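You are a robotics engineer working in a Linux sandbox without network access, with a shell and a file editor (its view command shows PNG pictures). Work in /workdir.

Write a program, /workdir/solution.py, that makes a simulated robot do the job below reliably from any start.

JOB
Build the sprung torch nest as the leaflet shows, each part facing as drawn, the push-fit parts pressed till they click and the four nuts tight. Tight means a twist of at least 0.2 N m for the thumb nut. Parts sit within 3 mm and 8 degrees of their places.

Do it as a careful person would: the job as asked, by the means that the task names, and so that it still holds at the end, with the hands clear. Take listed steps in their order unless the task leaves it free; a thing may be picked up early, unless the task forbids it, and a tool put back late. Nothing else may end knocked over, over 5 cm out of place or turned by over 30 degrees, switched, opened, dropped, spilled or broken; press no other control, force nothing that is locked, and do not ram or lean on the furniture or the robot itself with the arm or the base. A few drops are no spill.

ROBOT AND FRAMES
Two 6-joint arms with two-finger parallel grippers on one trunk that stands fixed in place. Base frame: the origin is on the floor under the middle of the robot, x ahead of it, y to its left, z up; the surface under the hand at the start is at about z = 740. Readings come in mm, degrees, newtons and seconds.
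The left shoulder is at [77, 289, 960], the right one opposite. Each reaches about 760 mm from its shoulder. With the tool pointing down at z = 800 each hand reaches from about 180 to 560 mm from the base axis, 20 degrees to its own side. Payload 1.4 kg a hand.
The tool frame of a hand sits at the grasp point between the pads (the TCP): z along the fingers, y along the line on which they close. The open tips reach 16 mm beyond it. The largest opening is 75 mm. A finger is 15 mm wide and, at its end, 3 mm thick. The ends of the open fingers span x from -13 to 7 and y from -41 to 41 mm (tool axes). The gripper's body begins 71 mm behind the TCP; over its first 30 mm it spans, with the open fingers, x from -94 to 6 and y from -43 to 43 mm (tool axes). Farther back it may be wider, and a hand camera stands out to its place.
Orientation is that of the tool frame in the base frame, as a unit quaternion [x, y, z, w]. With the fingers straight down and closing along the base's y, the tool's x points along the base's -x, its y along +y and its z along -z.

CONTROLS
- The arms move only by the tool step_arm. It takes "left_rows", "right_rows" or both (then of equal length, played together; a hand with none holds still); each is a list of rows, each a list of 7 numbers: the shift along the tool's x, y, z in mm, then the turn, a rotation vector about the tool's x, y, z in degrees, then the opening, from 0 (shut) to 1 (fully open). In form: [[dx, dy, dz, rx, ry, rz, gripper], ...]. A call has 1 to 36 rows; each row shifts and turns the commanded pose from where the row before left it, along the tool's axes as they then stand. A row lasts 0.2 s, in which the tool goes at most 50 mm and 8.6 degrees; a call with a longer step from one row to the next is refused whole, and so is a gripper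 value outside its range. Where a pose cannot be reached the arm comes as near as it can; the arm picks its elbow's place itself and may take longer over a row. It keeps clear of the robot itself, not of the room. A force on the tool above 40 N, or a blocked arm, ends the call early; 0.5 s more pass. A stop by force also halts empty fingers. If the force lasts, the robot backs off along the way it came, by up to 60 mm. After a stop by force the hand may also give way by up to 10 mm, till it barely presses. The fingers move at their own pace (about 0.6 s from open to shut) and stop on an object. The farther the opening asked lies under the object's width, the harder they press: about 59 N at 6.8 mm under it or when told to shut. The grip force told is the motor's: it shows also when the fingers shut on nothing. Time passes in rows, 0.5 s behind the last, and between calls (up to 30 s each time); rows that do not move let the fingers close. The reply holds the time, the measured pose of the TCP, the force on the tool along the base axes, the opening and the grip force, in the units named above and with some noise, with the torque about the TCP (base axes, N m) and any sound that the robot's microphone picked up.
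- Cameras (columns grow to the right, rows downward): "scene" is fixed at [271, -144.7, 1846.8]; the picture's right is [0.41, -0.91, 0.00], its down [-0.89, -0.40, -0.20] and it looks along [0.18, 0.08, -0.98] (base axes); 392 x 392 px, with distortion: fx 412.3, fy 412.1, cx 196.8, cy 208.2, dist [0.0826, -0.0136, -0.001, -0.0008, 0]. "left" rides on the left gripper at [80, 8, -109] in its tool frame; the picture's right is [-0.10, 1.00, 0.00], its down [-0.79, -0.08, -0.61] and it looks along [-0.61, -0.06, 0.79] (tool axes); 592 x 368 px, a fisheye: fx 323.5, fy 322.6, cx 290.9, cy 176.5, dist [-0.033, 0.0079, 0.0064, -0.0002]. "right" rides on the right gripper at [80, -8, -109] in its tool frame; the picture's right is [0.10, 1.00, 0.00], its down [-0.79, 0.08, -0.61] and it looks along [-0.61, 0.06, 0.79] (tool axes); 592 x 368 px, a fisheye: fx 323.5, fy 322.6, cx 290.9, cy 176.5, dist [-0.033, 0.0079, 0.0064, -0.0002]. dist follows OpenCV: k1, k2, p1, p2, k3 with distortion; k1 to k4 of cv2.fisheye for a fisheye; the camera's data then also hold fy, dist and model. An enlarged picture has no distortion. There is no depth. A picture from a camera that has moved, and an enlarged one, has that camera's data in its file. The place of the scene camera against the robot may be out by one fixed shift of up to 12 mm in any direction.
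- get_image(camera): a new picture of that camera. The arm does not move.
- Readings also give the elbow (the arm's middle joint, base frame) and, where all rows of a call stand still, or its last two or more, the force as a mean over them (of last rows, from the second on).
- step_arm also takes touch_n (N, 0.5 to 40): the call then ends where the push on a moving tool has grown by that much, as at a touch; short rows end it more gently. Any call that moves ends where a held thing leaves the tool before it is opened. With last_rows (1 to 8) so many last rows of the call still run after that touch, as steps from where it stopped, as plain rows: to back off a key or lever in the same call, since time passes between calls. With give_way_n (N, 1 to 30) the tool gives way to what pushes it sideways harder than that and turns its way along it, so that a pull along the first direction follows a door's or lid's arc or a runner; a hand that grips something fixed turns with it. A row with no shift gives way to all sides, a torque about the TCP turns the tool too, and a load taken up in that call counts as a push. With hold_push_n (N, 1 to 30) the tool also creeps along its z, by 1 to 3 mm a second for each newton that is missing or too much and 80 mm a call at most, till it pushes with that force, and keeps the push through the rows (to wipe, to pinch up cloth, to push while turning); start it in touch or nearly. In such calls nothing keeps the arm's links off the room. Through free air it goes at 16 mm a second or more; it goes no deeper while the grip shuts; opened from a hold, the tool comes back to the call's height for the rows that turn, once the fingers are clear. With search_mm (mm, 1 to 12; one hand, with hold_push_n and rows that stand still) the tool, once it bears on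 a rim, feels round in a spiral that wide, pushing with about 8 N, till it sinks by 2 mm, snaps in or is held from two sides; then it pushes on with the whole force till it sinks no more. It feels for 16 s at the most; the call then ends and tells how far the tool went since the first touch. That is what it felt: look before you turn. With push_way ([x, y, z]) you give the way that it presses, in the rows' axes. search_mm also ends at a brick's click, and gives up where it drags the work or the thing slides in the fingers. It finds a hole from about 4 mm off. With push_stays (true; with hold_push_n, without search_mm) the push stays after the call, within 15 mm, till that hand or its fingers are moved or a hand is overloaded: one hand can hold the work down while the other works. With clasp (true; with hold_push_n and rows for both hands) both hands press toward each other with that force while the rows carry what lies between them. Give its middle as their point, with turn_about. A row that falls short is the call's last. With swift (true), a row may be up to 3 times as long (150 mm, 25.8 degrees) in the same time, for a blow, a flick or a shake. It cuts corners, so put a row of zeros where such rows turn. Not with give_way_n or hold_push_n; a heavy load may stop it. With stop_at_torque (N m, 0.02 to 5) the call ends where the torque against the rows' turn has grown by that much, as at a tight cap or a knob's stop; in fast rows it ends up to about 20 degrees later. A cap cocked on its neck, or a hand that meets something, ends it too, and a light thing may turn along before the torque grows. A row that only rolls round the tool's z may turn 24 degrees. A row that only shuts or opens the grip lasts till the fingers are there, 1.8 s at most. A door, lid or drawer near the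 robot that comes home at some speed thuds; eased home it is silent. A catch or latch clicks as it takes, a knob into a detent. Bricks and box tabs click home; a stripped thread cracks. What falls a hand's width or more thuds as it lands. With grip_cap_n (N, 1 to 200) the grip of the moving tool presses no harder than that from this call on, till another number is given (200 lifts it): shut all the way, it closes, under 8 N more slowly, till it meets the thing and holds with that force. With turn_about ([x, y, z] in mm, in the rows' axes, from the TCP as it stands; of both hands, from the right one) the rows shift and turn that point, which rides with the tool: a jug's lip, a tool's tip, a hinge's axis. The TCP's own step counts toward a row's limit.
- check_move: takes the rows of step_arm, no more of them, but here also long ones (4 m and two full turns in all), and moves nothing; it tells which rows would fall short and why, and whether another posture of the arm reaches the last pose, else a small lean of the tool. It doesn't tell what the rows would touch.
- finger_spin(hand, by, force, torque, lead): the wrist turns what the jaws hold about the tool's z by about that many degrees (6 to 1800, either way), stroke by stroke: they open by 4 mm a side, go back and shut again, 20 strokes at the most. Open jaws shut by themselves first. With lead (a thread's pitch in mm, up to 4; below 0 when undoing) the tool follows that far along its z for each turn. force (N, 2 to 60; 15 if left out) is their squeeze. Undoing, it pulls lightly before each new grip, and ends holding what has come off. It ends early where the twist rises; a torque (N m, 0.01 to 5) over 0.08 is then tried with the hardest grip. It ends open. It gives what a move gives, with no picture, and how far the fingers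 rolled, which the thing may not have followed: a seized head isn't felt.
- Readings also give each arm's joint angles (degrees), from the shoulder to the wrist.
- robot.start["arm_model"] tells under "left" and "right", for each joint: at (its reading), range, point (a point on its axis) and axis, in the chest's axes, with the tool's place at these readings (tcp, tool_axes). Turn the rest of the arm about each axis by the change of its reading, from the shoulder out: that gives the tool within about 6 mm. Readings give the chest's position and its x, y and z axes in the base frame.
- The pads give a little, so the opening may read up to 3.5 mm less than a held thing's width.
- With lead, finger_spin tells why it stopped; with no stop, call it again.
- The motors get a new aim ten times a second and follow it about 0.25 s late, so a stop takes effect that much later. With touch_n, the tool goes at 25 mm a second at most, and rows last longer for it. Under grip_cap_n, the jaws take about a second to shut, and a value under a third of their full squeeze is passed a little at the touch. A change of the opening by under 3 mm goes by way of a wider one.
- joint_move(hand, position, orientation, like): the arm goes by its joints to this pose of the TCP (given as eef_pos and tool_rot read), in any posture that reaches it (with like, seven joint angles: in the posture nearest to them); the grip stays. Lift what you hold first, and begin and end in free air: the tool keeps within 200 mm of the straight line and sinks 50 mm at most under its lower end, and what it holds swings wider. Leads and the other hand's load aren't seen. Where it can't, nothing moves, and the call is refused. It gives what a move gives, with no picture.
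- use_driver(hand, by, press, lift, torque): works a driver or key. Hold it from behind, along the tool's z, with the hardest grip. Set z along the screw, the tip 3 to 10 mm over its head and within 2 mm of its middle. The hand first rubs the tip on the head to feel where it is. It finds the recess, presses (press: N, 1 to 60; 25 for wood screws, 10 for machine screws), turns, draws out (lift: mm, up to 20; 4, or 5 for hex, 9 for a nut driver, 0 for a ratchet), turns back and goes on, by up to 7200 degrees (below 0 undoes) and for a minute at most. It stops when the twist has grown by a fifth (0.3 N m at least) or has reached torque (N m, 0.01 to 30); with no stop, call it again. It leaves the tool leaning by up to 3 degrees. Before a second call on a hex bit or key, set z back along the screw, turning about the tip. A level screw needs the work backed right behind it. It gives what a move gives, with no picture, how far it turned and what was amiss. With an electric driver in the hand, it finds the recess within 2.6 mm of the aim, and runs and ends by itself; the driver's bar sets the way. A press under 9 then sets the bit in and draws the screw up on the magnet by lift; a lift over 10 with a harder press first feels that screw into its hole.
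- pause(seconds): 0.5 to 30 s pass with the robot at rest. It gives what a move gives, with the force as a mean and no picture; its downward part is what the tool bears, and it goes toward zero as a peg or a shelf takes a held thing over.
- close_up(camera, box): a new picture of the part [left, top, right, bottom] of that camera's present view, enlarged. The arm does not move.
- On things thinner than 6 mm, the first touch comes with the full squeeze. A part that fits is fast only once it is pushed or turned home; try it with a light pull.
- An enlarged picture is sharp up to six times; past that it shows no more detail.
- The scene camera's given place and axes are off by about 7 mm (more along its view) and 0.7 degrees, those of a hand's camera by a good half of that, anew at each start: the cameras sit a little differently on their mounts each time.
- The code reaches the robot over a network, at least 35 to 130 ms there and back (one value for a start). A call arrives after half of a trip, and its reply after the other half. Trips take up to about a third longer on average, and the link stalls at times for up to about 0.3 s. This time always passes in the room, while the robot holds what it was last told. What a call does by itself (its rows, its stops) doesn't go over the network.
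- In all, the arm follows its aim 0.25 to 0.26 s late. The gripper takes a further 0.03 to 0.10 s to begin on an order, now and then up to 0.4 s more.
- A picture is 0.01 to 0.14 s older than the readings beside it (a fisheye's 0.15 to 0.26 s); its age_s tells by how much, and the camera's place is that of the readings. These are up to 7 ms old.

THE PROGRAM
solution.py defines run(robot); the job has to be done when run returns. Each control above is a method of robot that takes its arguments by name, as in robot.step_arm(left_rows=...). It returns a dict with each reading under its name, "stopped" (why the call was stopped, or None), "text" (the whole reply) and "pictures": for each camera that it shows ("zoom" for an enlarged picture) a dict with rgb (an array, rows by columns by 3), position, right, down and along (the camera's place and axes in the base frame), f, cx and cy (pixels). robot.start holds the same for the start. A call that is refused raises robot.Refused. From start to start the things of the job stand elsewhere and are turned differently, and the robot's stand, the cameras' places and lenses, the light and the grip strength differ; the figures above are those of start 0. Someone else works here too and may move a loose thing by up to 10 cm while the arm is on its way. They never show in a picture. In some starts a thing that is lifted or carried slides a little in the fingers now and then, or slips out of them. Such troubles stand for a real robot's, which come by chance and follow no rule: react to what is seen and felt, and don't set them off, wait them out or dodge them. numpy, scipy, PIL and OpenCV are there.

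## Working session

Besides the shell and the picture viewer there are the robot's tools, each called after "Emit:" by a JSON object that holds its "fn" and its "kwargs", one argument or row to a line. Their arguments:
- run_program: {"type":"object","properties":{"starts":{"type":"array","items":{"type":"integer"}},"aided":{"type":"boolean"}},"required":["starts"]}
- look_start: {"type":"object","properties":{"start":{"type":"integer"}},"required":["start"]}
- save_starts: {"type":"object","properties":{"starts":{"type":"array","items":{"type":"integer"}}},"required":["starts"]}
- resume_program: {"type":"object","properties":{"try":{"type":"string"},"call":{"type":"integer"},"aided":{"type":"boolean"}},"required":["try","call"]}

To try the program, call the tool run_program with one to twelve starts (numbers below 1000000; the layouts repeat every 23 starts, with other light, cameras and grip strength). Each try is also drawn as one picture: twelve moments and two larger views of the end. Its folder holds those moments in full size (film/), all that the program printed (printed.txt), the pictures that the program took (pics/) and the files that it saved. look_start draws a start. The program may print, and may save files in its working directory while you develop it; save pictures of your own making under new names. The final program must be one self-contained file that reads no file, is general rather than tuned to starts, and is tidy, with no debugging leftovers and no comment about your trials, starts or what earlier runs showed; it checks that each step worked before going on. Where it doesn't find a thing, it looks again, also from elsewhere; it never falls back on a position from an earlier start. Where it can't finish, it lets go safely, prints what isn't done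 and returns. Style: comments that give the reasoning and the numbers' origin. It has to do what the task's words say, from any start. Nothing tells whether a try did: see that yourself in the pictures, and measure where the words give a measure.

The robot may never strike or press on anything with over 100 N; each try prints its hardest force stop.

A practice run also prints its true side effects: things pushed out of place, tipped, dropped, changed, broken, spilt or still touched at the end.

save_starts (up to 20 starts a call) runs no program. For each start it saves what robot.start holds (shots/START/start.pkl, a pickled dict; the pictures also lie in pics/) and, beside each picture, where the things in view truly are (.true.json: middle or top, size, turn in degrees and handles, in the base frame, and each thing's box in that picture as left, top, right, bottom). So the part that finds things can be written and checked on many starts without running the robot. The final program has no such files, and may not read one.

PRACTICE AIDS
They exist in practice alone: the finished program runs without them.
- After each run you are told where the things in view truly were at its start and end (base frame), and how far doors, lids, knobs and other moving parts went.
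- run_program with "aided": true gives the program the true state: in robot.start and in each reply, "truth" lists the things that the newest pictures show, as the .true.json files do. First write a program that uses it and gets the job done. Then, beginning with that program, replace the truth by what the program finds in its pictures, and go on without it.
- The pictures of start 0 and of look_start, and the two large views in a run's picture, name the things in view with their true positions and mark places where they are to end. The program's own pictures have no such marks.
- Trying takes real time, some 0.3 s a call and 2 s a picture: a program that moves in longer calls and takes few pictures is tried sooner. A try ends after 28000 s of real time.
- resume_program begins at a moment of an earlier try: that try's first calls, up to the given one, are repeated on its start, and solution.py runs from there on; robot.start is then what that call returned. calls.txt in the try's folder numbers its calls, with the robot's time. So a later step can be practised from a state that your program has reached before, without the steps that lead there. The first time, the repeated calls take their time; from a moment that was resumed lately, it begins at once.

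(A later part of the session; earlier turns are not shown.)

Emit:
{"fn": "run_program", "kwargs": {
  "starts": [46,48,54]
}}

```text
start 46: the program ran to its end; ended at 39 s after 402 calls; force stops 0; side effects: none; picture: runs/043_start46/film.png
truly, at the start (base frame, mm): nest base middle [568.0, -118.0, 779.0], turned -15.0 degrees; die spring middle [494.0, 36.0, 755.0], turned 37.0 degrees; die spring middle [428.0, 33.0, 755.0], turned 30.0 degrees; die spring middle [441.0, 253.0, 755.0], turned -19.0 degrees; die spring middle [423.0, 174.0, 755.0], turned -50.0 degrees; nest plate middle [652.0, 125.0, 751.0], turned 83.0 degrees; guide bush middle [513.0, 157.0, 748.0], turned 137.0 degrees; guide bush middle [323.0, -301.0, 748.0], turned 117.0 degrees; guide bush middle [358.0, -47.0, 748.0], turned -50.0 degrees; guide bush middle [769.0, -387.0, 748.0], turned 160.0 degrees; limit switch middle [364.0, -171.0, 755.0], turned 149.0 degrees; stop buffer middle [352.0, 53.0, 753.0], turned -92.0 degrees; stop buffer middle [562.0, 9.0, 753.0], turned -65.0 degrees; thumb nut middle [476.0, -345.0, 747.0], turned 3.0 degrees; thumb nut middle [689.0, -297.0, 747.0], turned -32.0 degrees; thumb nut middle [498.0, -293.0, 747.0], turned 167.0 degrees
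truly, at the end (base frame, mm): nest base middle [568.0, -118.0, 779.0], turned -15.0 degrees; die spring middle [494.0, 36.0, 755.0], turned 37.0 degrees; die spring middle [428.0, 33.0, 755.0], turned 30.0 degrees; die spring middle [441.0, 253.0, 755.0], turned -19.0 degrees; die spring middle [423.0, 174.0, 755.0], turned -50.0 degrees; nest plate middle [652.0, 125.0, 751.0], turned 83.0 degrees; guide bush middle [513.0, 157.0, 748.0], turned 137.0 degrees; guide bush middle [323.0, -301.0, 748.0], turned 117.0 degrees; guide bush middle [358.0, -47.0, 748.0], turned -50.0 degrees; guide bush middle [769.0, -387.0, 748.0], turned 160.0 degrees; limit switch middle [364.0, -171.0, 755.0], turned 149.0 degrees; stop buffer middle [352.0, 53.0, 753.0], turned -92.0 degrees; stop buffer middle [562.0, 9.0, 753.0], turned -65.0 degrees; thumb nut middle [476.0, -345.0, 747.0], turned 3.0 degrees; thumb nut middle [689.0, -297.0, 747.0], turned -32.0 degrees; thumb nut middle [498.0, -293.0, 747.0], turned 167.0 degrees

start 48: the program ran to its end; ended at 151 s after 102 calls; force stops 0; side effects: none; picture: runs/043_start48/film.png
truly, at the start (base frame, mm): nest base middle [600.0, -55.0, 779.0], turned -90.0 degrees; die spring middle [476.0, 158.0, 755.0], turned 128.0 degrees; die spring middle [414.0, 82.0, 755.0], turned 54.0 degrees; die spring middle [602.0, 124.0, 755.0], turned 35.0 degrees; die spring middle [362.0, 192.0, 755.0], turned -140.0 degrees; nest plate middle [718.0, 162.0, 751.0], turned -91.0 degrees; guide bush middle [379.0, -41.0, 748.0], turned 30.0 degrees; guide bush middle [526.0, -268.0, 748.0], turned -60.0 degrees; guide bush middle [516.0, -214.0, 748.0], turned 134.0 degrees; guide bush middle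 [429.0, -87.0, 748.0], turned -149.0 degrees; limit switch middle [714.0, -315.0, 755.0], turned -64.0 degrees; stop buffer middle [543.0, 318.0, 753.0], turned 13.0 degrees; stop buffer middle [561.0, 181.0, 753.0], turned 88.0 degrees; thumb nut middle [428.0, -212.0, 747.0], turned 143.0 degrees; thumb nut middle [702.0, 28.0, 747.0], turned -10.0 degrees; thumb nut middle [484.0, 36.0, 747.0], turned -34.0 degrees
truly, at the end (base frame, mm): nest base middle [600.0, -55.0, 779.0], turned -90.0 degrees; die spring middle [476.0, 158.0, 755.0], turned 128.0 degrees; die spring middle [414.0, 82.0, 755.0], turned 54.0 degrees; die spring middle [602.0, 124.0, 755.0], turned 35.0 degrees; die spring middle [362.0, 192.0, 755.0], turned -140.0 degrees; nest plate middle [718.0, 162.0, 751.0], turned -91.0 degrees; guide bush middle [379.0, -41.0, 748.0], turned 30.0 degrees; guide bush middle [526.0, -268.0, 748.0], turned -60.0 degrees; guide bush middle [516.0, -214.0, 748.0], turned 134.0 degrees; guide bush middle [429.0, -87.0, 748.0], turned -149.0 degrees; limit switch middle [714.0, -315.0, 755.0], turned -64.0 degrees; stop buffer middle [543.0, 318.0, 753.0], turned 13.0 degrees; stop buffer middle [561.0, 181.0, 753.0], turned 88.0 degrees; thumb nut middle [428.0, -212.0, 747.0], turned 143.0 degrees; thumb nut middle [702.0, 28.0, 747.0], turned -10.0 degrees; thumb nut middle [484.0, 36.0, 747.0], turned -34.0 degrees

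start 54: the program ran to its end; ended at 156 s after 102 calls; force stops 0; side effects: none; picture: runs/043_start54/film.png
truly, at the start (base frame, mm): nest base middle [550.0, -105.0, 779.0], turned -90.0 degrees; die spring middle [642.0, 14.0, 755.0], turned -133.0 degrees; die spring middle [435.0, 256.0, 755.0], turned 128.0 degrees; die spring middle [523.0, 47.0, 755.0], turned -157.0 degrees; die spring middle [533.0, 234.0, 755.0], turned -123.0 degrees; nest plate middle [660.0, 165.0, 751.0], turned 92.0 degrees; guide bush middle [304.0, -184.0, 748.0], turned -36.0 degrees; guide bush middle [409.0, -271.0, 748.0], turned -110.0 degrees; guide bush middle [457.0, -360.0, 748.0], turned 139.0 degrees; guide bush middle [473.0, -296.0, 748.0], turned -115.0 degrees; limit switch middle [405.0, 104.0, 755.0], turned 111.0 degrees; stop buffer middle [479.0, 48.0, 753.0], turned 106.0 degrees; stop buffer middle [411.0, -170.0, 753.0], turned 172.0 degrees; thumb nut middle [662.0, -249.0, 747.0], turned -24.0 degrees; thumb nut middle [460.0, -84.0, 747.0], turned -96.0 degrees; thumb nut middle [464.0, -163.0, 747.0], turned 148.0 degrees
truly, at the end (base frame, mm): nest base middle [550.0, -105.0, 779.0], turned -90.0 degrees; die spring middle [642.0, 14.0, 755.0], turned -133.0 degrees; die spring middle [435.0, 256.0, 755.0], turned 128.0 degrees; die spring middle [523.0, 47.0, 755.0], turned -157.0 degrees; die spring middle [533.0, 234.0, 755.0], turned -123.0 degrees; nest plate middle [660.0, 165.0, 751.0], turned 92.0 degrees; guide bush middle [304.0, -184.0, 748.0], turned -36.0 degrees; guide bush middle [409.0, -271.0, 748.0], turned -110.0 degrees; guide bush middle [457.0, -360.0, 748.0], turned 139.0 degrees;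 guide bush middle [473.0, -296.0, 748.0], turned -115.0 degrees; limit switch middle [405.0, 104.0, 755.0], turned 111.0 degrees; stop buffer middle [479.0, 48.0, 753.0], turned 106.0 degrees; stop buffer middle [411.0, -170.0, 753.0], turned 172.0 degrees; thumb nut middle [662.0, -249.0, 747.0], turned -24.0 degrees; thumb nut middle [460.0, -84.0, 747.0], turned -96.0 degrees; thumb nut middle [464.0, -163.0, 747.0], turned 148.0 degrees
```

```bash
cd /workdir; ls; wc -l src/*; cat src/40_kin.py
```

```text
dev
final.py
pics
runs
shots
solution.py
src
src_bak1
src_bak2
src_bak3
src_bak4
src_bak5
src_bak6
start0
v
    80 src/10_geom.py
   155 src/20_shape.py
   135 src/25_parts.py
   176 src/30_view.py
   159 src/40_kin.py
   206 src/50_arm.py
   338 src/60_world.py
   484 src/70_see.py
   384 src/80_work.py
    14 src/90_run.py
  2131 total
# ---------------------------------------------------------------- arm geometry

def spin(axis, a):
    """Rotation matrices about one coordinate axis for an array of angles."""
    i, j = (axis + 1) % 3, (axis + 2) % 3
    R = np.zeros(np.shape(a) + (3, 3))
    R[..., axis, axis] = 1
    R[..., i, i] = R[..., j, j] = np.cos(a)
    R[..., j, i] = np.sin(a)
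    R[..., i, j] = -R[..., j, i]
    return R


class Links:
    """An arm in closed form, with its lengths taken from the robot's own arm model. The joints are
    swivel, shoulder, elbow (0 when straight), wrist pitch, wrist yaw and roll, in radians."""
    # The stated ranges (the bent forearm moves two of them by 14 degrees) less 4 degrees for friction.
    # The swivel stays over the bench; the elbow is neither straight nor folded against the trunk.
    LOW = np.radians([-75, -60, 10, -70, -84, -114])
    HIGH = np.radians([75, 110, 135, 98, 84, 114])

    def __init__(self, model, chest):
        P = np.array(model["point"])[[0, 1, 3, 4, 5, 6]] + chest
        A = unit(np.array(model["axis"])[[0, 1, 3, 4, 5, 6]])
        self.foot = np.r_[P[0, :2], P[1, 2]]
        wrist = P[5] + A[5] * ((P[4] - P[5]) @ A[5])        # where the last two axes cross

        def across(v):
            return norm(v - A[1] * (v @ A[1]))
        self.lengths = np.array([across(P[1] - self.foot), across(P[2] - P[1]), across(P[3] - P[2]), across(wrist - P[3])])
        self.tcp = np.array(model["tool_axes"]) @ (np.array(model["tcp"]) + chest - wrist)

    def chain(self, q):
        """The tool's pose and its Jacobian (mm and radians a radian, base axes)."""
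        swivel = spin(2, q[0])
        slopes = np.r_[math.pi / 2, np.cumsum(q[1:4])]
        P = self.foot + np.cumsum(self.lengths[:, None] * np.c_[np.sin(slopes), np.zeros(4), np.cos(slopes)], 0) @ swivel.T
        pitched = swivel @ spin(1, slopes[3])
        R = pitched @ spin(0, q[4]) @ spin(2, q[5])
        p = P[3] + R @ self.tcp
        axes = np.array([UP, *[swivel[:, 1]] * 3, pitched[:, 0], R[:, 2]])
        return pose(p, R), np.vstack([np.cross(axes, p - np.array([self.foot, *P, P[3]])).T, axes.T])

    def solve(self, T):
        """Joints for an array of poses; out of reach, the elbow comes out negative."""
        W = T[..., :3, 3] - T[..., :3, :3] @ self.tcp - self.foot
        swivel = np.arctan2(W[..., 1], W[..., 0])
        Q = spin(2, -swivel) @ T[..., :3, :3]
        slope = np.arctan2(Q[..., 0, 2], Q[..., 2, 2]) % (2 * math.pi)
        l0, l1, l2, l3 = self.lengths
        r, z = np.hypot(W[..., 0], W[..., 1]) - l0 - l3 * np.sin(slope), W[..., 2] - l3 * np.cos(slope)
        bend = (r * r + z * z - l1 * l1 - l2 * l2) / (2 * l1 * l2)
        elbow = np.arccos(np.clip(bend, -1, 1))
        shoulder = np.arctan2(r, z) - np.arctan2(l2 * np.sin(elbow), l1 + l2 * np.cos(elbow))
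        return np.stack([swivel, shoulder, np.where(bend > 1, 1 - bend, elbow), slope - shoulder - elbow,
                         -np.arcsin(np.clip(Q[..., 1, 2], -1, 1)), np.arctan2(Q[..., 1, 0], Q[..., 1, 1])], -1)

    @classmethod
    def room(cls, q):
        """Degrees left to the nearest joint limit."""
        return np.degrees(np.minimum(q - cls.LOW, cls.HIGH - q).min(-1))


class Belief:
    """A Kalman filter for where the hands truly are. Each arm has 24 unknowns: joint offsets, sag
    of the three pitch joints, a shift of the whole arm, the camera's seat, and a remainder that
    holds only near the present posture. The last three unknowns are the nest base's place."""
    OFFSET, SAG, SHIFT, SEAT, REST = slice(0, 6), slice(6, 9), slice(9, 12), slice(12, 18), slice(18, 24)
    SPREAD = np.r_[np.radians([0.5, 0.7, 0.7, 3, 2, 2, 0.5, 0.5, 0.5]), [12] * 3,
                   [5] * 3, np.radians([0.3] * 3), [1.0] * 3, np.radians([0.2] * 3)]
    LOOSE = np.array([60.0, 60.0, 0.3])        # how little is known of a base that is newly found

    def __init__(self):
        self.x = np.zeros(51)
        self.P = np.diag(np.r_[self.SPREAD, self.SPREAD, self.LOOSE] ** 2)

    def base(self, x=None):
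        x = self.x if x is None else x
        return pose((x[48], x[49], TABLE), yaw=math.degrees(x[50]))

    def put_base(self, B, spread):
        self.x[48:] = B[0, 3], B[1, 3], math.radians(yaw_of(B))
        self.P[48:], self.P[:, 48:] = 0, 0
        self.P[48:, 48:] = np.diag(np.square(spread))

    def loosen(self, mm, degrees):
        """The base may have been pushed by about so much."""
        self.P[48:, 48:] += np.diag([mm, mm, math.radians(degrees)]) ** 2

    def fade(self, arm, angle):
        """The remainder is forgotten as the joints travel; 0.6 rad is about a hand's width of travel.
        Even the least move stirs the play in the gears."""
        i = np.arange(18, 24) + arm.first
        keep = 0.85 * math.exp(-angle / 0.6)
        self.x[i] *= keep
        self.P[i] *= keep
        self.P[:, i] *= keep
        self.P[i, i] += (1 - keep ** 2) * self.SPREAD[self.REST] ** 2

    def learn(self, predict, fit, gate=40.0):
        """Takes in a fit whose pose predict(x) should give. False if it is too unlikely."""
        x = self.x.copy()
        noise = np.linalg.inv(fit.info + np.eye(6) * 1e-4) + np.diag([0.1] * 3 + [5e-4] * 3) ** 2
        for _ in range(3):
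            r = six(inv(fit.T) @ predict(x))
            H = np.stack([(six(inv(fit.T) @ predict(x + 1e-5 * e)) - r) / 1e-5 for e in np.eye(51)], 1)
            miss = -r - H @ (self.x - x)
            S = H @ self.P @ H.T + noise
            K = np.linalg.solve(S, H @ self.P).T
            x = self.x + K @ miss
            if np.abs(r[:3]).max() < 3:
                break
        self.surprise = float(miss @ np.linalg.solve(S, miss))
        if self.surprise > gate:
            return False
        self.x, self.P = x, self.P - K @ S @ K.T
        return True


class Limb:
    """An arm's geometry with the errors that the belief holds for it."""

    def __init__(self, side, start, belief):
        self.side, self.belief, self.first = side, belief, 0 if side == "left" else 24
        self.links = Links(start["arm_model"][side], np.array(start["chest position"]))
        self.seat = inv(self.read_pose(start)) @ View(start["pictures"][side]).given
        self.q = self.links.solve(self.read_pose(start))

    def read_pose(self, reply):
        return pose(reply[self.side + "_eef_pos"], Rotation.from_quat(reply[self.side + "_tool_rot"]).as_matrix())

    def errors(self, x=None):
        return (self.belief.x if x is None else x)[self.first:self.first + 24]

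    @staticmethod
    def slant(q, e):
        """Joint errors at q: the offsets, and sag by how level the link behind each joint lies."""
        d = np.broadcast_to(e[Belief.OFFSET], q.shape).copy()
        d[..., 1:4] += e[Belief.SAG] * np.sin(np.cumsum(q[..., 1:4], -1))
        return d

    def tool(self, q=None, x=None):
        """The tool's true pose at these joint readings."""
        q, e = self.q if q is None else q, self.errors(x)
        return shifted(self.links.chain(q + self.slant(q, e))[0], e[Belief.SHIFT]) @ nudge(e[Belief.REST])

    def mount(self, x=None):
        return self.seat @ nudge(self.errors(x)[Belief.SEAT])

    def camera(self, x=None):
        return self.tool(x=x) @ self.mount(x)

    def joints(self, T):
        """The joint readings that put the tool truly at T (an array of poses)."""
        e = self.errors()
        T = T @ inv(nudge(e[Belief.REST]))
        T[..., :3, 3] -= e[Belief.SHIFT]
        q = self.links.solve(T)
        return q - self.slant(q - self.slant(q, e), e)
```

```bash
cd /workdir; cat src/50_arm.py
```

```text
# ---------------------------------------------------------------- driving a soft arm

class Trouble(Exception):
    """A step did not work out; the message says what was seen or felt."""


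class Missing(Trouble):
    """A thing is not where it was seen."""


class Stopped(Trouble):
    """The robot ended a move early."""


def blend(A, B, s):
    """The pose at the share s of the straight way from A to B."""
    return pose(A[:3, 3] + s * (B[:3, 3] - A[:3, 3]), A[:3, :3] @ turn(s * unturn(inv(A) @ B)))


class Arm(Limb):
    """Each joint is a spring behind dry friction: it trails its command by a fixed angle in the
    way that it last moved, and bends under load. The commands make up for both."""
    DRAG = np.radians([0.25, 0.8, 0.5, 0.35, 0.3, 0.25])    # command less reading in slow free moves
    LEAST = np.radians([0.025, 0.03, 0.04, 0.06, 0.08, 0.15])   # turns that shift the tool by 0.25 mm
    JITTER = np.r_[[0.55] * 3, np.radians([0.1] * 3)]        # scatter of where a call ends
    STIFF = np.array([80e3, 80e3, 80e3, 10e3, 10e3, 10e3])  # N mm a radian, from pressing on the bench
    FINE = [1, 3, 4]                                        # shoulder and wrist; the elbow moves in jerks of 4 mm
    FULL = 75.0                                             # the largest opening

    def __init__(self, robot, side, belief):
        super().__init__(side, robot.start, belief)
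        self.robot, self.reply = robot, robot.start
        self.aim, self.way = self.q.copy(), np.zeros(6)
        self.trail = np.r_[np.zeros(6), self.DRAG]          # each joint's bias and drag, as learnt so far
        self.doubt = np.diag(np.r_[np.radians([0.15] * 6), 0.3 * self.DRAG] ** 2)
        self.opening = self.width = min(self.FULL, robot.start[side + "_gripper_width"])
        self.bend = np.zeros(6)                             # the part of the command that bears a load
        self.weight, self.burden = 0.0, np.zeros(3)         # of a heavy part, in N, and its place in the tool's frame
        self.clicked = False

    def sag(self, q):
        """How far the part in the hand bends each joint."""
        if not self.weight:
            return np.zeros(6)
        T, J = self.links.chain(q)
        return J.T @ np.r_[UP, np.cross(T[:3, :3] @ self.burden, UP)] * self.weight / self.STIFF

    def take(self, reply):
        q = self.links.solve(self.read_pose(reply))
        self.belief.fade(self, norm(q - self.q))
        self.reply, self.q, self.width = reply, q, reply[self.side + "_gripper_width"]

    def listen(self, reply):
        """A push fit snaps as it goes home, and pops if it comes out again."""
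        for line in reply["text"].splitlines():
            if line.startswith("heard:"):
                log('  ' + line)  #D
                self.clicked = ("snap" in line or "click" in line or self.clicked) and not line.endswith("pop")
        return reply

    def send(self, aims, openings, **options):
        """Plays joint commands, one a row; a step beyond a row's 50 mm or 8.6 degrees is split."""
        rows, ends = [], []
        A = self.links.chain(self.aim)[0]
        for aim, opening in zip(aims, openings):
            start, step = ends[-1] if ends else self.aim, six(inv(A) @ self.links.chain(aim)[0])
            parts = math.ceil(max(norm(step[:3]) / 46, math.degrees(norm(step[3:])) / 8, 1e-9))
            for k in range(1, parts + 1):
                ends.append(start + (aim - start) * k / parts)
                B = self.links.chain(ends[-1])[0]
                step, A = six(inv(A) @ B), B
                rows.append([*step[:3].tolist(), *np.degrees(step[3:]).tolist(), min(1.0, float(opening) / self.FULL)])
        for i in range(0, len(rows), 36):
            reply = self.robot.step_arm(**{self.side + "_rows": rows[i:i + 36]}, **options)
            self.aim, self.opening = ends[i:i + 36][-1], rows[i:i + 36][-1][6] * self.FULL
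            self.take(reply)
            self.listen(reply)
            if reply["stopped"]:
                self.aim, self.bend = self.q.copy(), np.zeros(6)
                raise Stopped(reply["stopped"])
            if "out of reach" in reply["text"]:
                # The command stays where the arm got to, which only the reading tells.
                self.aim, self.bend = self.q + self.trail[:6] + self.way * self.trail[6:], np.zeros(6)
                raise Trouble(f"the {self.side} arm fell short")

    def commands(self, path, force=(0, 0, 0), torque=(0, 0, 0), start=None):
        """Commands that lead the joints along a path, while the tool comes to exert a force and torque."""
        aims, last, aim = [], (self.q if start is None else start).copy(), self.aim - self.bend
        bend, before = self.links.chain(path[-1])[1].T @ np.r_[force, torque] / self.STIFF, self.bend - self.sag(last)
        for k, q in enumerate(path, 1):
            goes = np.abs(q - last) > self.LEAST
            self.way = np.where(goes, np.sign(q - last), self.way)
            aim = np.where(goes, q + self.trail[:6] + self.way * self.trail[6:], aim)
            last = np.where(goes, q, last)
            aims.append(aim + self.sag(q) + before + (bend - before) * k / len(path))
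        self.bend = bend + self.sag(path[-1])
        return aims

    def follow(self, path, opening=None, **load):
        """Moves through joint readings, one a row, while pressing on something."""
        aims = self.commands(path, **load)
        self.send(aims, [self.opening if opening is None else opening] * len(aims))

    def glide(self, path, opening=None, wait=0):
        """The same in free air, where the joints' trailing is learnt anew. They are left in the middle
        of their friction, so that none of them lets go later. The opening changes after wait rows."""
        before, aims = self.q, self.commands(path)
        aims += [aims[-1], aims[-1], path[-1] + self.trail[:6] + self.bend]
        self.send(aims, [self.opening if opening is None or k < wait else opening for k in range(len(aims))])
        self.learn_trail(aims[-2] - self.bend, before, np.vstack([before, path])[-5:][0])
        self.way = np.zeros(6)

    def learn_trail(self, aim, before, recent):
        """A Kalman step from the joints that were sliding when the move ended."""
        self.doubt[:6, :6] += np.diag((0.2 * self.DRAG) ** 2) * min(1, 0.1 + norm(self.q - before))
        slid = (self.q - recent) * self.way > 3 * self.LEAST
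        H = np.c_[np.eye(6), np.diag(self.way)][slid]
        spread = np.linalg.pinv(self.links.chain(self.q)[1])[slid] * self.JITTER
        noise = spread @ spread.T + np.diag((0.15 * self.DRAG[slid]) ** 2)
        gain = self.doubt @ H.T @ np.linalg.inv(H @ self.doubt @ H.T + noise)
        self.trail += gain @ ((aim - self.q)[slid] - H @ self.trail)
        self.doubt -= gain @ H @ self.doubt

    def trim(self, goal, P):
        """A small, exact move toward goal, as far as it goes without the elbow. The place of the point P and
        the turn about the vertical count most: a lean of 1 degree weighs as much as 0.7 mm."""
        T, use = self.tool(), [0, 1, 3, 4, 5]
        J = np.vstack([self.rates(P), self.links.chain(self.q)[1][3:]])[:, use]
        weights = np.array([1, 1, 0.6, 40, 40, 90])
        q = self.q.copy()
        q[use] += np.linalg.lstsq(J * weights[:, None], weights * np.r_[apply(goal @ inv(T), P) - P, unturn(goal @ inv(T))], rcond=None)[0]
        self.glide(np.array([q]))

    def creep(self, turns, forces):
        """Turns only the fine joints, from where they stand, while pressing down with these forces.
        A joint that has been still for three rows rests in the middle of its friction."""
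        steps = np.zeros((len(turns), 6))
        steps[:, self.FINE] = turns
        moves = np.sign(np.diff(steps, axis=0, prepend=0))
        for k in (1, 2):
            moves[1:] = np.where(moves[1:] == 0, moves[:-1], moves[1:])
        bends = self.sag(self.q) - np.outer(forces, self.links.chain(self.q)[1][2] / self.STIFF)
        self.way, self.bend = moves[-1], bends[-1]
        self.send(self.q + steps + self.trail[:6] + moves * self.trail[6:] + bends, [self.opening] * len(steps))

    def peck(self, P, mouth, sway, force):
        """Sets the point P down just short of mouth, wipes it outward with about 1 N and a sway to
        both sides, so that it drops in where it passes the mouth, and presses it on with force."""
        rates, out = self.rates(P)[:, self.FINE], unit((P - self.links.foot) * [1, 1, 0])
        down = np.array([-1 / rates[2, 0], 0, 0])           # a millimetre of the shoulder's arc
        land = np.linalg.solve(rates, mouth - 1.5 * out - P)
        clear = min(land[0] / down[0], P[2] - mouth[2])
        lift = max(5, 4 - clear) if clear < 2.5 else 0
        aimed, borne = land * [0, 1, 1] - lift * down, land + 4 * down
        turns = [*np.linspace(0 * down, -lift * down, 4)[[1, 2, 3, 3] if lift else []]]
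        turns += [*np.linspace(-lift * down, aimed, 3)[[1, 2, 2]], *np.linspace(aimed, borne, 3 + int((borne - aimed)[0] / down[0] / 2.2))[1:]]
        k = np.arange(1, 29)[:, None]
        wipe = out * 3 * np.minimum(k / 20, 1) + np.cross(UP, out) * sway * np.sin(k * math.pi / 4) - UP * np.maximum(k / 28, (k - 18) / 2.5)
        turns += [*(borne + np.linalg.solve(rates, wipe.T).T)]
        self.creep(turns, force * np.clip(np.arange(-len(turns), 0) / 7 + 1.2, 0, 1))

    def press(self, P, force):
        """Presses the point P down, a little along the fingers, which spares the soft wrist.
        False, with nothing done, if a joint would bend by over 8 degrees: at 10 the robot calls it blocked."""
        way = unit(0.6 * self.tool()[:3, 2] - UP)
        arm = P - self.tool()[:3, 3]
        if np.abs(self.rates(P).T @ way * force / self.STIFF).max() > math.radians(8):
            return False
        self.follow([self.q] * 4, force=force * way, torque=np.cross(arm, force * way))
        return True

    def rates(self, P):
        """How a point of the room that rides with the tool moves with each joint, mm a radian."""
        J = self.links.chain(self.q)[1]
        return J[:3] + np.cross(J[3:].T, P - self.tool()[:3, 3]).T

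    def line(self, goal, pace, start=None):
        """Joints along the straight way of the tool to goal, pace mm a row."""
        start = self.tool() if start is None else start
        step = six(inv(start) @ goal)
        n = math.ceil(max(norm(step[:3]), 300 * norm(step[3:]), 1e-9) / pace)
        return self.joints(np.array([blend(start, goal, k / n) for k in range(1, n + 1)]))

    def miss(self, goal):
        """How far the tool is from goal, with half a finger's length of leverage on its turn."""
        step = six(inv(self.tool()) @ goal)
        return norm(step[:3]) + 30 * norm(step[3:])

    def rest(self):
        """Lets the arm settle before a look, as a picture may be a quarter of a second old."""
        self.take(self.listen(self.robot.pause(seconds=0.5)))

    def set_opening(self, opening):
        self.send([self.aim], [opening])

    def grasp(self, name, *widths):
        """Shuts the fingers on something of one of these widths; the pads give by about 1.5 mm."""
        self.set_opening(0)
        log('  width', self.width, widths)  #D
        if np.abs(self.width + 1.5 - np.array(widths)).min() > 3.5:
            raise Missing(f"the fingers closed on {self.width:.0f} mm, not on the {name}")

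    def ease(self):
        """Takes the load off the joints where they stand, so that the hand won't jump when it lets go."""
        self.bend, self.way = self.sag(self.q), np.zeros(6)
        self.send([self.q + self.trail[:6] + self.bend], [self.opening])
```

```bash
cd /workdir; cat src/60_world.py
```

```text
# ---------------------------------------------------------------- the bench, and plans to move things on it

class Thing:
    """A part. Its pose T is in the room's frame while it is loose, and in the base's once it is fitted."""

    def __init__(self, kind, T, fitted=False):
        self.kind, self.T, self.fitted = kind, T, fitted
        self.looked_at = False          # till then its place is rough and its facing unknown
        self.lead = 0.0                 # by how much the pictures so far prefer this facing to the opposite one
        self.home = False               # fitted and checked
        self.clicked = self.retaken = False
        self.put_by = self.staged = 0   # how often it was moved out of the way, and put down to be taken anew

    def free(self):
        """Whether any heading will do for a grasp, as far as is known."""
        return not (self.kind.faced and self.looked_at)


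class Leg:
    """One carry: the arm, its pose in the part's frame, the part's width and the opening to approach it with, the turn
    that the closing fingers give the part, and its pose at the end, in the base's frame if this is the last."""

    def __init__(self, arm, grasp, width, play, skew, end, last):
        self.arm, self.grasp, self.width, self.skew, self.end, self.last = arm, grasp, width, skew, end, last
        self.opening = min(arm.FULL, width + 2 * play)

    def above(self, thing, up, back):
        """The tool's pose so far above the grasp, and so far back toward the camera's side."""
        T = thing.T @ pose(yaw=self.skew) @ self.grasp
        return shifted(T, up * UP + back * unit(T[:3, 0] * [1, 1, 0]))


def parking(side):
    """High beside the shoulder, where a resting hand is out of the other's way."""
    return pose((300, 270 if side == "left" else -270, 990), attitude(0, 8))


def excess(x, scale):
    return (np.maximum(x, 0) / scale) ** 2


class Bench:
    PLAY_OPEN, PLAY_RELEASE = 6.0, 3.5      # mm between a pad and the part, before a grasp and after it
    PLAY_TURN = 8.0                         # the same while the open hand swings back round a nut
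    SPOTS = np.array([(x, y, TABLE) for x in range(300, 580, 25) for y in range(-350, 351, 25)], float)
    HOVER = 22.0                            # mm above a grasp from where the part is looked at

    def __init__(self, arms, belief):
        self.arms, self.belief = arms, belief
        self.things = []
        self.nest, self.members = BASE, []      # the shape that the cameras look for, and the parts that are in it
        self.fence = None
        self.sorted_out = False         # whether the loose things are known to be in nobody's way

    def where(self, thing):
        return self.belief.base() @ thing.T if thing.fitted else thing.T

    def loose(self, kind):
        return [t for t in self.things if t.kind is kind and not t.fitted]

    def seated(self, kind, seat):
        return next((t for t in self.things if t.kind is kind and t.fitted and norm(t.T[:2, 3] - seat[:2, 3]) < 9), None)

    def settle(self, thing):
        """Notes that a part is home. Once four bushes have centred the plate, all such parts
        but the springs, which sit loosely, add their edges to the nest's shape."""
        thing.home = True
        if sum(t.home and t.kind is BUSH for t in self.things) == 4:
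            self.nest, self.members = base_shape(), [t for t in self.things if t.home and t.kind not in (RED, BLUE)]
            for member in self.members:
                self.nest.join(member.kind.shape, member.T[:3, 3])

    def standing(self, skip=None):
        """Shape and pose of everything on the bench."""
        return [(self.nest, self.belief.base())] + [(t.kind.shape, self.where(t)) for t in self.things if t is not skip and t not in self.members]

    def fence_in(self):
        """Walls and other people's things lie outside the outline of the kit and the shoulders."""
        P = [arm.links.foot[:2] for arm in self.arms]
        for shape, T in [(BASE, self.belief.base())] + [(t.kind.shape, self.where(t)) for t in self.things]:
            P += list(apply(T, np.vstack(shape.skins)[::5])[:, :2])
        self.fence = ConvexHull(np.array(P)).equations.astype(np.float32)

    def beyond(self, P):
        return (P[..., :2] @ self.fence[:, :2].T + self.fence[:, 2]).max(-1)

    def gaps(self, P, skip=None, far=30.0):
        """Each point's distance from the bench and from what stands on it, up to far. Things count as
        solid down to the bench, so the way straight up from a free place is free too."""
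        flat = P.reshape(-1, 3)
        gap = np.minimum(flat[:, 2] - TABLE, far)
        for shape, T in self.standing(skip):
            prisms = np.array(shape.prisms)
            extent = (np.hypot(np.abs(prisms[:, 0]) + prisms[:, 2], np.abs(prisms[:, 1]) + prisms[:, 3]) + prisms[:, 4]).max() + far
            near = np.flatnonzero(flat[:, 2] < T[2, 3] + prisms[:, 5].max() + far)
            near = near[(np.abs(flat[near, :2] - T[:2, 3]) < extent).all(1)]
            X, Y, Z = apply(inv(T), flat[near]).T
            for x, y, hx, hy, r, top in prisms:
                aside = np.hypot(np.maximum(np.abs(X - x) - hx, 0), np.maximum(np.abs(Y - y) - hy, 0)) - r
                gap[near] = np.minimum(gap[near], np.hypot(np.maximum(aside, 0), np.maximum(Z - top, 0)))
        return gap.reshape(P.shape[:-1])

    def strain(self, arm, poses):
        """A cost for each tool pose from the arm's posture alone; infinite where it can't be taken."""
        q = arm.joints(poses)
        room, angles = Links.room(q), np.degrees(q)
        # A straight elbow places poorly, and the calibration holds best with the wrist near its middle.
        cost = 1.5 * excess(12 - room, 12) + 3 * excess(50 - angles[..., 2], 40) + excess(20 - angles[..., 2], 3)
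        cost += excess(np.abs(angles[..., 4]), 70) + excess(np.abs(angles[..., 5]), 150)
        # The TCP, the camera and the wrist keep off the trunk and off the resting hand.
        other, spare = parking("right" if arm.side == "left" else "left")[:2, 3], np.inf
        for point in ((0, 0, 0, 1), (80, 0, -109, 1), (-44, 0, -240, 1)):
            p = poses @ np.array(point)
            spare = np.minimum(spare, np.minimum(p[..., 0] - 185, np.linalg.norm(p[..., :2] - other, axis=-1) - 170))
        return np.where(np.minimum(room, spare) > 0, cost + excess(20 - spare, 10), np.inf)

    def crowding(self, arm, poses, opening, skip):
        """A cost for each of a list of tool poses from how near the hand comes to things."""
        points = hand_points(opening, arm.side)
        P = points @ poses[:, :3, :3].transpose(0, 2, 1).astype(np.float32) + poses[:, None, :3, 3].astype(np.float32)
        # The fingertips are placed to a millimetre or two, the rest of the hand is known less well.
        need = np.minimum(10, 0.06 * np.linalg.norm(points - PINCH, axis=1))
        gaps = self.gaps(P, skip, 18)
        spare = (gaps - need).min(1)
        cost = 2 * excess(7 - spare, 7) + 4 * excess(-spare, 2) + excess(self.beyond(P[:, ::7]).max(1) - 15, 12)
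        return np.where((gaps - 0.3 * need).min(1) > 0, cost, np.inf)

    def options(self, kind, T, rise, wanted=True, play=None, skip=None):
        """The cost of every wanted grasp [arm, tilt, heading] of a part at T, from which the hand also has
        to rise by so much. With play, the hand's room among the things counts too."""
        poses = T @ kind.grasps
        high = poses.copy()
        high[..., 2, 3] += rise
        cost = np.array([np.maximum(self.strain(arm, poses), self.strain(arm, high)) for arm in self.arms])
        cost = np.where(wanted, cost + (excess(TILTS - 25, 30) + excess(10 - TILTS, 20))[:, None] + FETCH, np.inf)
        widths = np.where(np.isnan(kind.widths), np.nanmin(kind.widths), kind.widths)
        for (arm, own), width in itertools.product(zip(self.arms, cost), np.unique(widths) if play else ()):
            pick = np.isfinite(own) & (widths == width)
            if pick.any():
                own[pick] += self.crowding(arm, poses[pick], min(arm.FULL, width + 2 * play), skip)
        return cost

    def ways_to_take(self, thing):
        """The cost of every grasp of a loose thing, with the play between pads and part and the skew that it goes with.
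        Where the arm can't square up to a far box, the closing fingers turn the box to suit them."""
        kind, best = thing.kind, None
        for skew in (0,) if kind is TUBE else (0, 5) if thing.free() else (0, 6, -6, 12, -12, 18, -18, 24, -24, 30, -30, 35, -35):
            play = self.PLAY_OPEN + kind.radius * math.sin(math.radians(abs(skew))) * (kind in (SWITCH, SENSOR)) / 2
            take = self.options(kind, thing.T @ pose(yaw=skew), self.HOVER, np.isfinite(kind.widths) | thing.free(), play, thing)
            take += 0 if thing.free() else kind.unsure
            if best is None or take.min() < best[0].min() - 1:
                best = take, play, skew
            if best[0].min() < 8:
                break
        return best

    def hardship(self, thing):
        return self.ways_to_take(thing)[0].min()

    def effort(self, leg, thing):
        """The cost of this one grasp, where the thing now stands."""
        T = leg.above(thing, 0, 0)[None]
        return (self.strain(leg.arm, T) + self.crowding(leg.arm, T, leg.opening, thing))[0]

    def plan(self, thing, seat, hovering=None):
        """The next carry that brings a loose thing to its seat: straight there if one grasp suits both ends well,
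        else to a free spot where it can be taken anew, turned or by the other arm. With no seat, it is put by for later."""
        kind, free, (take, play, skew) = thing.kind, thing.free(), self.ways_to_take(thing)
        take += [[[2 * (hovering not in (None, arm))]] for arm in self.arms]      # the other arm would have to look anew
        if seat is None:
            cost, choice = self.stage(thing, take)
        else:
            give = self.options(kind, self.belief.base() @ seat, kind.depth + 15, (np.isfinite(kind.widths) | free) & ~FETCH, self.PLAY_RELEASE, thing)
            give += excess(TILTS - 30, 6)[:, None]      # a flat hand sees the seat edge on and misjudges how far it is
            direct = take + (give.min(2, keepdims=True) if free else give)
            a, t, h = np.unravel_index(direct.argmin(), direct.shape)
            twist = HEADINGS[give[a, t].argmin()] - HEADINGS[h] if free else 0
            cost, choice = direct.min(), (a, t, h, seat @ pose(yaw=twist), True)
            detour = 3 * 2 ** thing.staged      # another grasp costs time and is one more chance of a slip
            if cost > take.min() + give.min() + detour:
                staged, first = self.stage(thing, take, give + kind.unsure)
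                if staged + detour < cost:
                    cost, choice = staged, first
        if not np.isfinite(cost):
            raise Trouble(f"no hand can bring the {kind.name} to its place")
        a, t, h, end, last = choice
        return Leg(self.arms[a], kind.grasps[t, h], kind.widths[h] if np.isfinite(kind.widths[h]) else np.nanmax(kind.widths), play, skew, end, last)

    def stage(self, thing, take, give=None):
        """The best carry to a free spot, with the cost of this carry and of the next. A part that is put by
        has to be in reach beside the finished nest, and leaves the middle of the bench free."""
        kind, free, put_by = thing.kind, thing.free(), give is None
        give = np.where(np.isfinite(kind.widths) & ~FETCH, kind.unsure, np.inf) + np.zeros(take.shape) if put_by else give
        ends = [c.min(2, keepdims=True) + 0 * HEADINGS if free else c for c in (take, give)]

        def both_legs(there):
            return (ends[0] + there).min() + (ends[1] + there).min()

        spots = []
        for p, room in zip(self.SPOTS, self.elbow_room(self.SPOTS, thing)):
            if room > min(kind.radius, 50) + 12 and np.isfinite(take.min()):
                there = self.options(kind, pose(p), self.HOVER)
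                cramped = excess(kind.radius + 60 + put_by * kind.height / 2 - room, 40) + norm(p - thing.T[:3, 3]) / 1000
                cramped += put_by * (excess(200 - abs(p[1]), 140) + excess(230 - norm(p - self.belief.base()[:3, 3]), 30))
                spots += [(both_legs(np.roll(there, -k, 2)) + cramped, cramped, p, k) for k in range(1 if free else len(HEADINGS))]
        best, tried = (np.inf, None), 0
        for rough, cramped, p, k in sorted(spots, key=lambda s: s[0]):
            if rough >= best[0] or tried >= (25 if best[1] else 150):
                break
            T = pose(p, yaw=HEADINGS[k])
            if self.elbow_room(apply(T, kind.shape.edges[::12, :3]), thing).min() < 12:
                continue
            tried += 1
            there = self.options(kind, T, self.HOVER, np.isfinite(ends).any(0), self.PLAY_OPEN, thing)
            if both_legs(there) + cramped < best[0]:
                a, t, h = np.unravel_index((ends[0] + there).argmin(), there.shape)
                first = take[a, t].argmin() if free else h
                best = both_legs(there) + cramped, (a, t, first, T @ pose(yaw=HEADINGS[h] - HEADINGS[first]), False)
        return best

    def holding(self, things):
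        """The same bench with these things on it instead."""
        other = copy.copy(self)
        other.things, other.nest, other.members = things, BASE, []
        return other

    def in_the_way(self):
        """A loose thing that had better be put by now, or None: the nest would wall it in
        before its turn comes, or it stands where the hand must go to take another."""
        loose = [t for t in self.things if not t.fitted]
        for thing in [] if self.sorted_out else loose:
            step = LEAFLET.index(thing.kind)
            built = [Thing(kind, seat, True) for kind in LEAFLET[:step + (len(thing.kind.seats) > 1)] for seat in kind.seats]
            # The survey's places may be 10 mm off, so the part is taken to stand that much nearer to the nest.
            nearer = Thing(thing.kind, shifted(thing.T, 10 * unit((self.belief.base() - thing.T)[:3, 3])))
            later = self.holding(built + [t for t in loose if t is not thing and LEAFLET.index(t.kind) >= step]).hardship(nearer)
            if later > 3:
                ways = [(self.hardship(thing), thing)]
                for other in loose:
                    if other.kind is not PLATE and 0 < norm((other.T - thing.T)[:3, 3]) < 220 and ways[0][0] > 6:
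                        ways.append((2 + max(self.hardship(other), self.holding([t for t in self.things if t is not other]).hardship(thing)), other))
                cost, mover = min(ways, key=lambda way: way[0])
                log('  way', thing.kind.name, thing.T[:2, 3], round(later, 1), round(ways[0][0], 1), mover.kind.name, round(cost, 1))  #D
                if cost + 2 < later and mover.put_by < 2:
                    mover.put_by += 1
                    return mover
        self.sorted_out = True
        return None

    def easiest(self, kind, seat):
        """The loose part of a kind that is best fetched for this seat, 100 mm of way counting as one point.
        One that is stuck on the seat comes first."""
        def cost(thing):
            way = norm((thing.T - self.belief.base() @ seat)[:2, 3])
            return -1 if way < 15 else min(self.hardship(thing), 99) + way / 100
        if not self.loose(kind):
            raise Missing(f"no {kind.name} is to be seen")
        return min(self.loose(kind), key=cost)

    def refuge(self, arm, thing, grip):
        """A free spot where the arm can set down the thing that it holds so."""
        ends = np.array([pose(p, yaw=yaw) for p in self.SPOTS[self.elbow_room(self.SPOTS, thing) > thing.kind.radius + 12] for yaw in HEADINGS])
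        if len(ends):
            tools = ends @ inv(grip)
            cost = self.strain(arm, tools) + np.linalg.norm(tools[:, :3, 3] - arm.tool()[:3, 3], axis=1) / 300
            good = np.argsort(cost)[:150]
            cost = cost[good] + self.crowding(arm, tools[good], arm.width + 2 * self.PLAY_OPEN, thing)
            if np.isfinite(cost.min()):
                return ends[good[cost.argmin()]]
        raise Trouble(f"there is no room to put down the {thing.kind.name}")

    def plan_strokes(self, nut):
        """The arm, the tilt and the headings, running clockwise, of the best stroke to turn a nut with."""
        top = self.where(nut)
        cost = np.maximum(*(self.options(NUT, shifted(top, -UP * down), 25, ~FETCH, self.PLAY_TURN, nut) for down in (0, 10)))
        best = (np.inf, None)
        for n in range(4, 16):
            windows = np.array([np.roll(cost, -k, 2) for k in range(n)])
            # Short strokes mean many new grips.
            score = windows.mean(0) + 0.3 * windows.max(0) + 50 / (n - 1)
            if score.min() < best[0]:
                a, t, h = np.unravel_index(score.argmin(), score.shape)
                best = score.min(), (self.arms[a], TILTS[t], HEADINGS[h] + np.linspace(10 * (n - 1), 0, 1 + math.ceil(10 * (n - 1) / 7.5)))
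        if best[1] is None:
            raise Trouble("no hand has room to turn the thumb nut")
        return best[1]

    def viewpoints(self, P):
        """Arms and tool poses, best first, that look at a point from above with the fingers well short of it."""
        turns = np.array([pose(R=attitude(h, t)) for h in HEADINGS for t in TILTS[:8]])
        found = []
        for arm, distance in itertools.product(self.arms, (240, 290, 350)):
            poses, mount = turns.copy(), arm.mount()
            poses[:, :3, 3] = P - turns[:, :3, :3] @ (mount[:3, 3] + distance * mount[:3, 2])
            cost = self.strain(arm, poses) + distance / 60 + 2 * excess(turns[:, 2, 2] + 0.97, 0.1)
            good = np.argsort(cost)[:12]
            cost = cost[good] + self.crowding(arm, poses[good], arm.FULL, None)
            found += [(c, arm, T) for c, T in zip(cost, poses[good]) if np.isfinite(c)]
        views = []
        for _, arm, T in sorted(found, key=lambda view: view[0]):
            if all(norm(T[:3, 3] - other[:3, 3]) > 70 for _, other in views):
                views.append((arm, T))
        return views

    def elbow_room(self, P, skip):
        """How far each point lies, seen from above, from the other things and inside the fence."""
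        room = -self.beyond(P) + 15
        for shape, T in self.standing(skip):
            X, Y, _ = apply(inv(T), P).T
            for x, y, hx, hy, r, _ in shape.prisms:
                room = np.minimum(room, np.hypot(np.maximum(np.abs(X - x) - hx, 0), np.maximum(np.abs(Y - y) - hy, 0)) - r)
        return room

    def route(self, arm, goal, opening, held=None, grip=None):
        """Joints, one set a row, that take the hand up, across at the lowest clear height and down to goal,
        and the row from which on the fingers are free to change to this opening."""
        widths = [arm.width] if held else np.linspace(arm.width, opening, 1 + int(abs(opening - arm.width) / 8 + 0.8))
        points = np.vstack([hand_points(width, arm.side) for width in widths])
        if held:
            r, steps = held.kind.radius, np.linspace(-1, 1, 3 + int(held.kind.radius / 5))
            disc = [(r * x, r * y, z) for x in steps for y in steps for z in (0, held.kind.height) if math.hypot(x, y) <= 1]
            points = np.vstack([points, apply(grip, disc)])
        start, last = arm.tool(), arm.joints(goal[None])[0]
        if Links.room(last) < -2:
            raise Trouble(f"a pose is out of the {arm.side} arm's reach")
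        for z in np.arange(min(start[2, 3], goal[2, 3]), TABLE + 330, 15):
            tops = [shifted(T, UP * max(0, z - T[2, 3])) for T in (start, goal)]
            a, b = np.clip(arm.joints(np.array(tops)), Links.LOW, Links.HIGH)
            way = max(norm(tops[1][:3, 3] - tops[0][:3, 3]), 330 * np.abs(b - a).max())
            poses = np.array([arm.tool(q) for q in np.linspace(a, b, 2 + int(way / 12))])
            # The arm cuts corners and sags on the way: it needs up to 20 mm more room between the ends.
            ends = np.minimum(np.arange(len(poses)), np.arange(len(poses))[::-1])
            if self.fence is None or (self.gaps(np.array([apply(T, points) for T in poses]), held).min(1) >= np.minimum(20, 4 + 5 * ends)).all():
                break
        up = np.clip(arm.line(tops[0], 18), Links.LOW - 0.05, Links.HIGH + 0.05) if tops[0][2, 3] > start[2, 3] + 1 else np.zeros((0, 6))
        down = np.clip(arm.line(goal, 18, tops[1]), Links.LOW - 0.05, Links.HIGH + 0.05) if tops[1][2, 3] > goal[2, 3] + 1 else last[None]
        s = np.linspace(0, 1, 3 + max(len(widths), int(way / (18 if arm.weight else 32))))[1:, None]
        return np.vstack([up, a + (b - a) * (s + s * s * (3 - 2 * s)) / 2, down]), len(up) + 2 * bool(len(up))
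```

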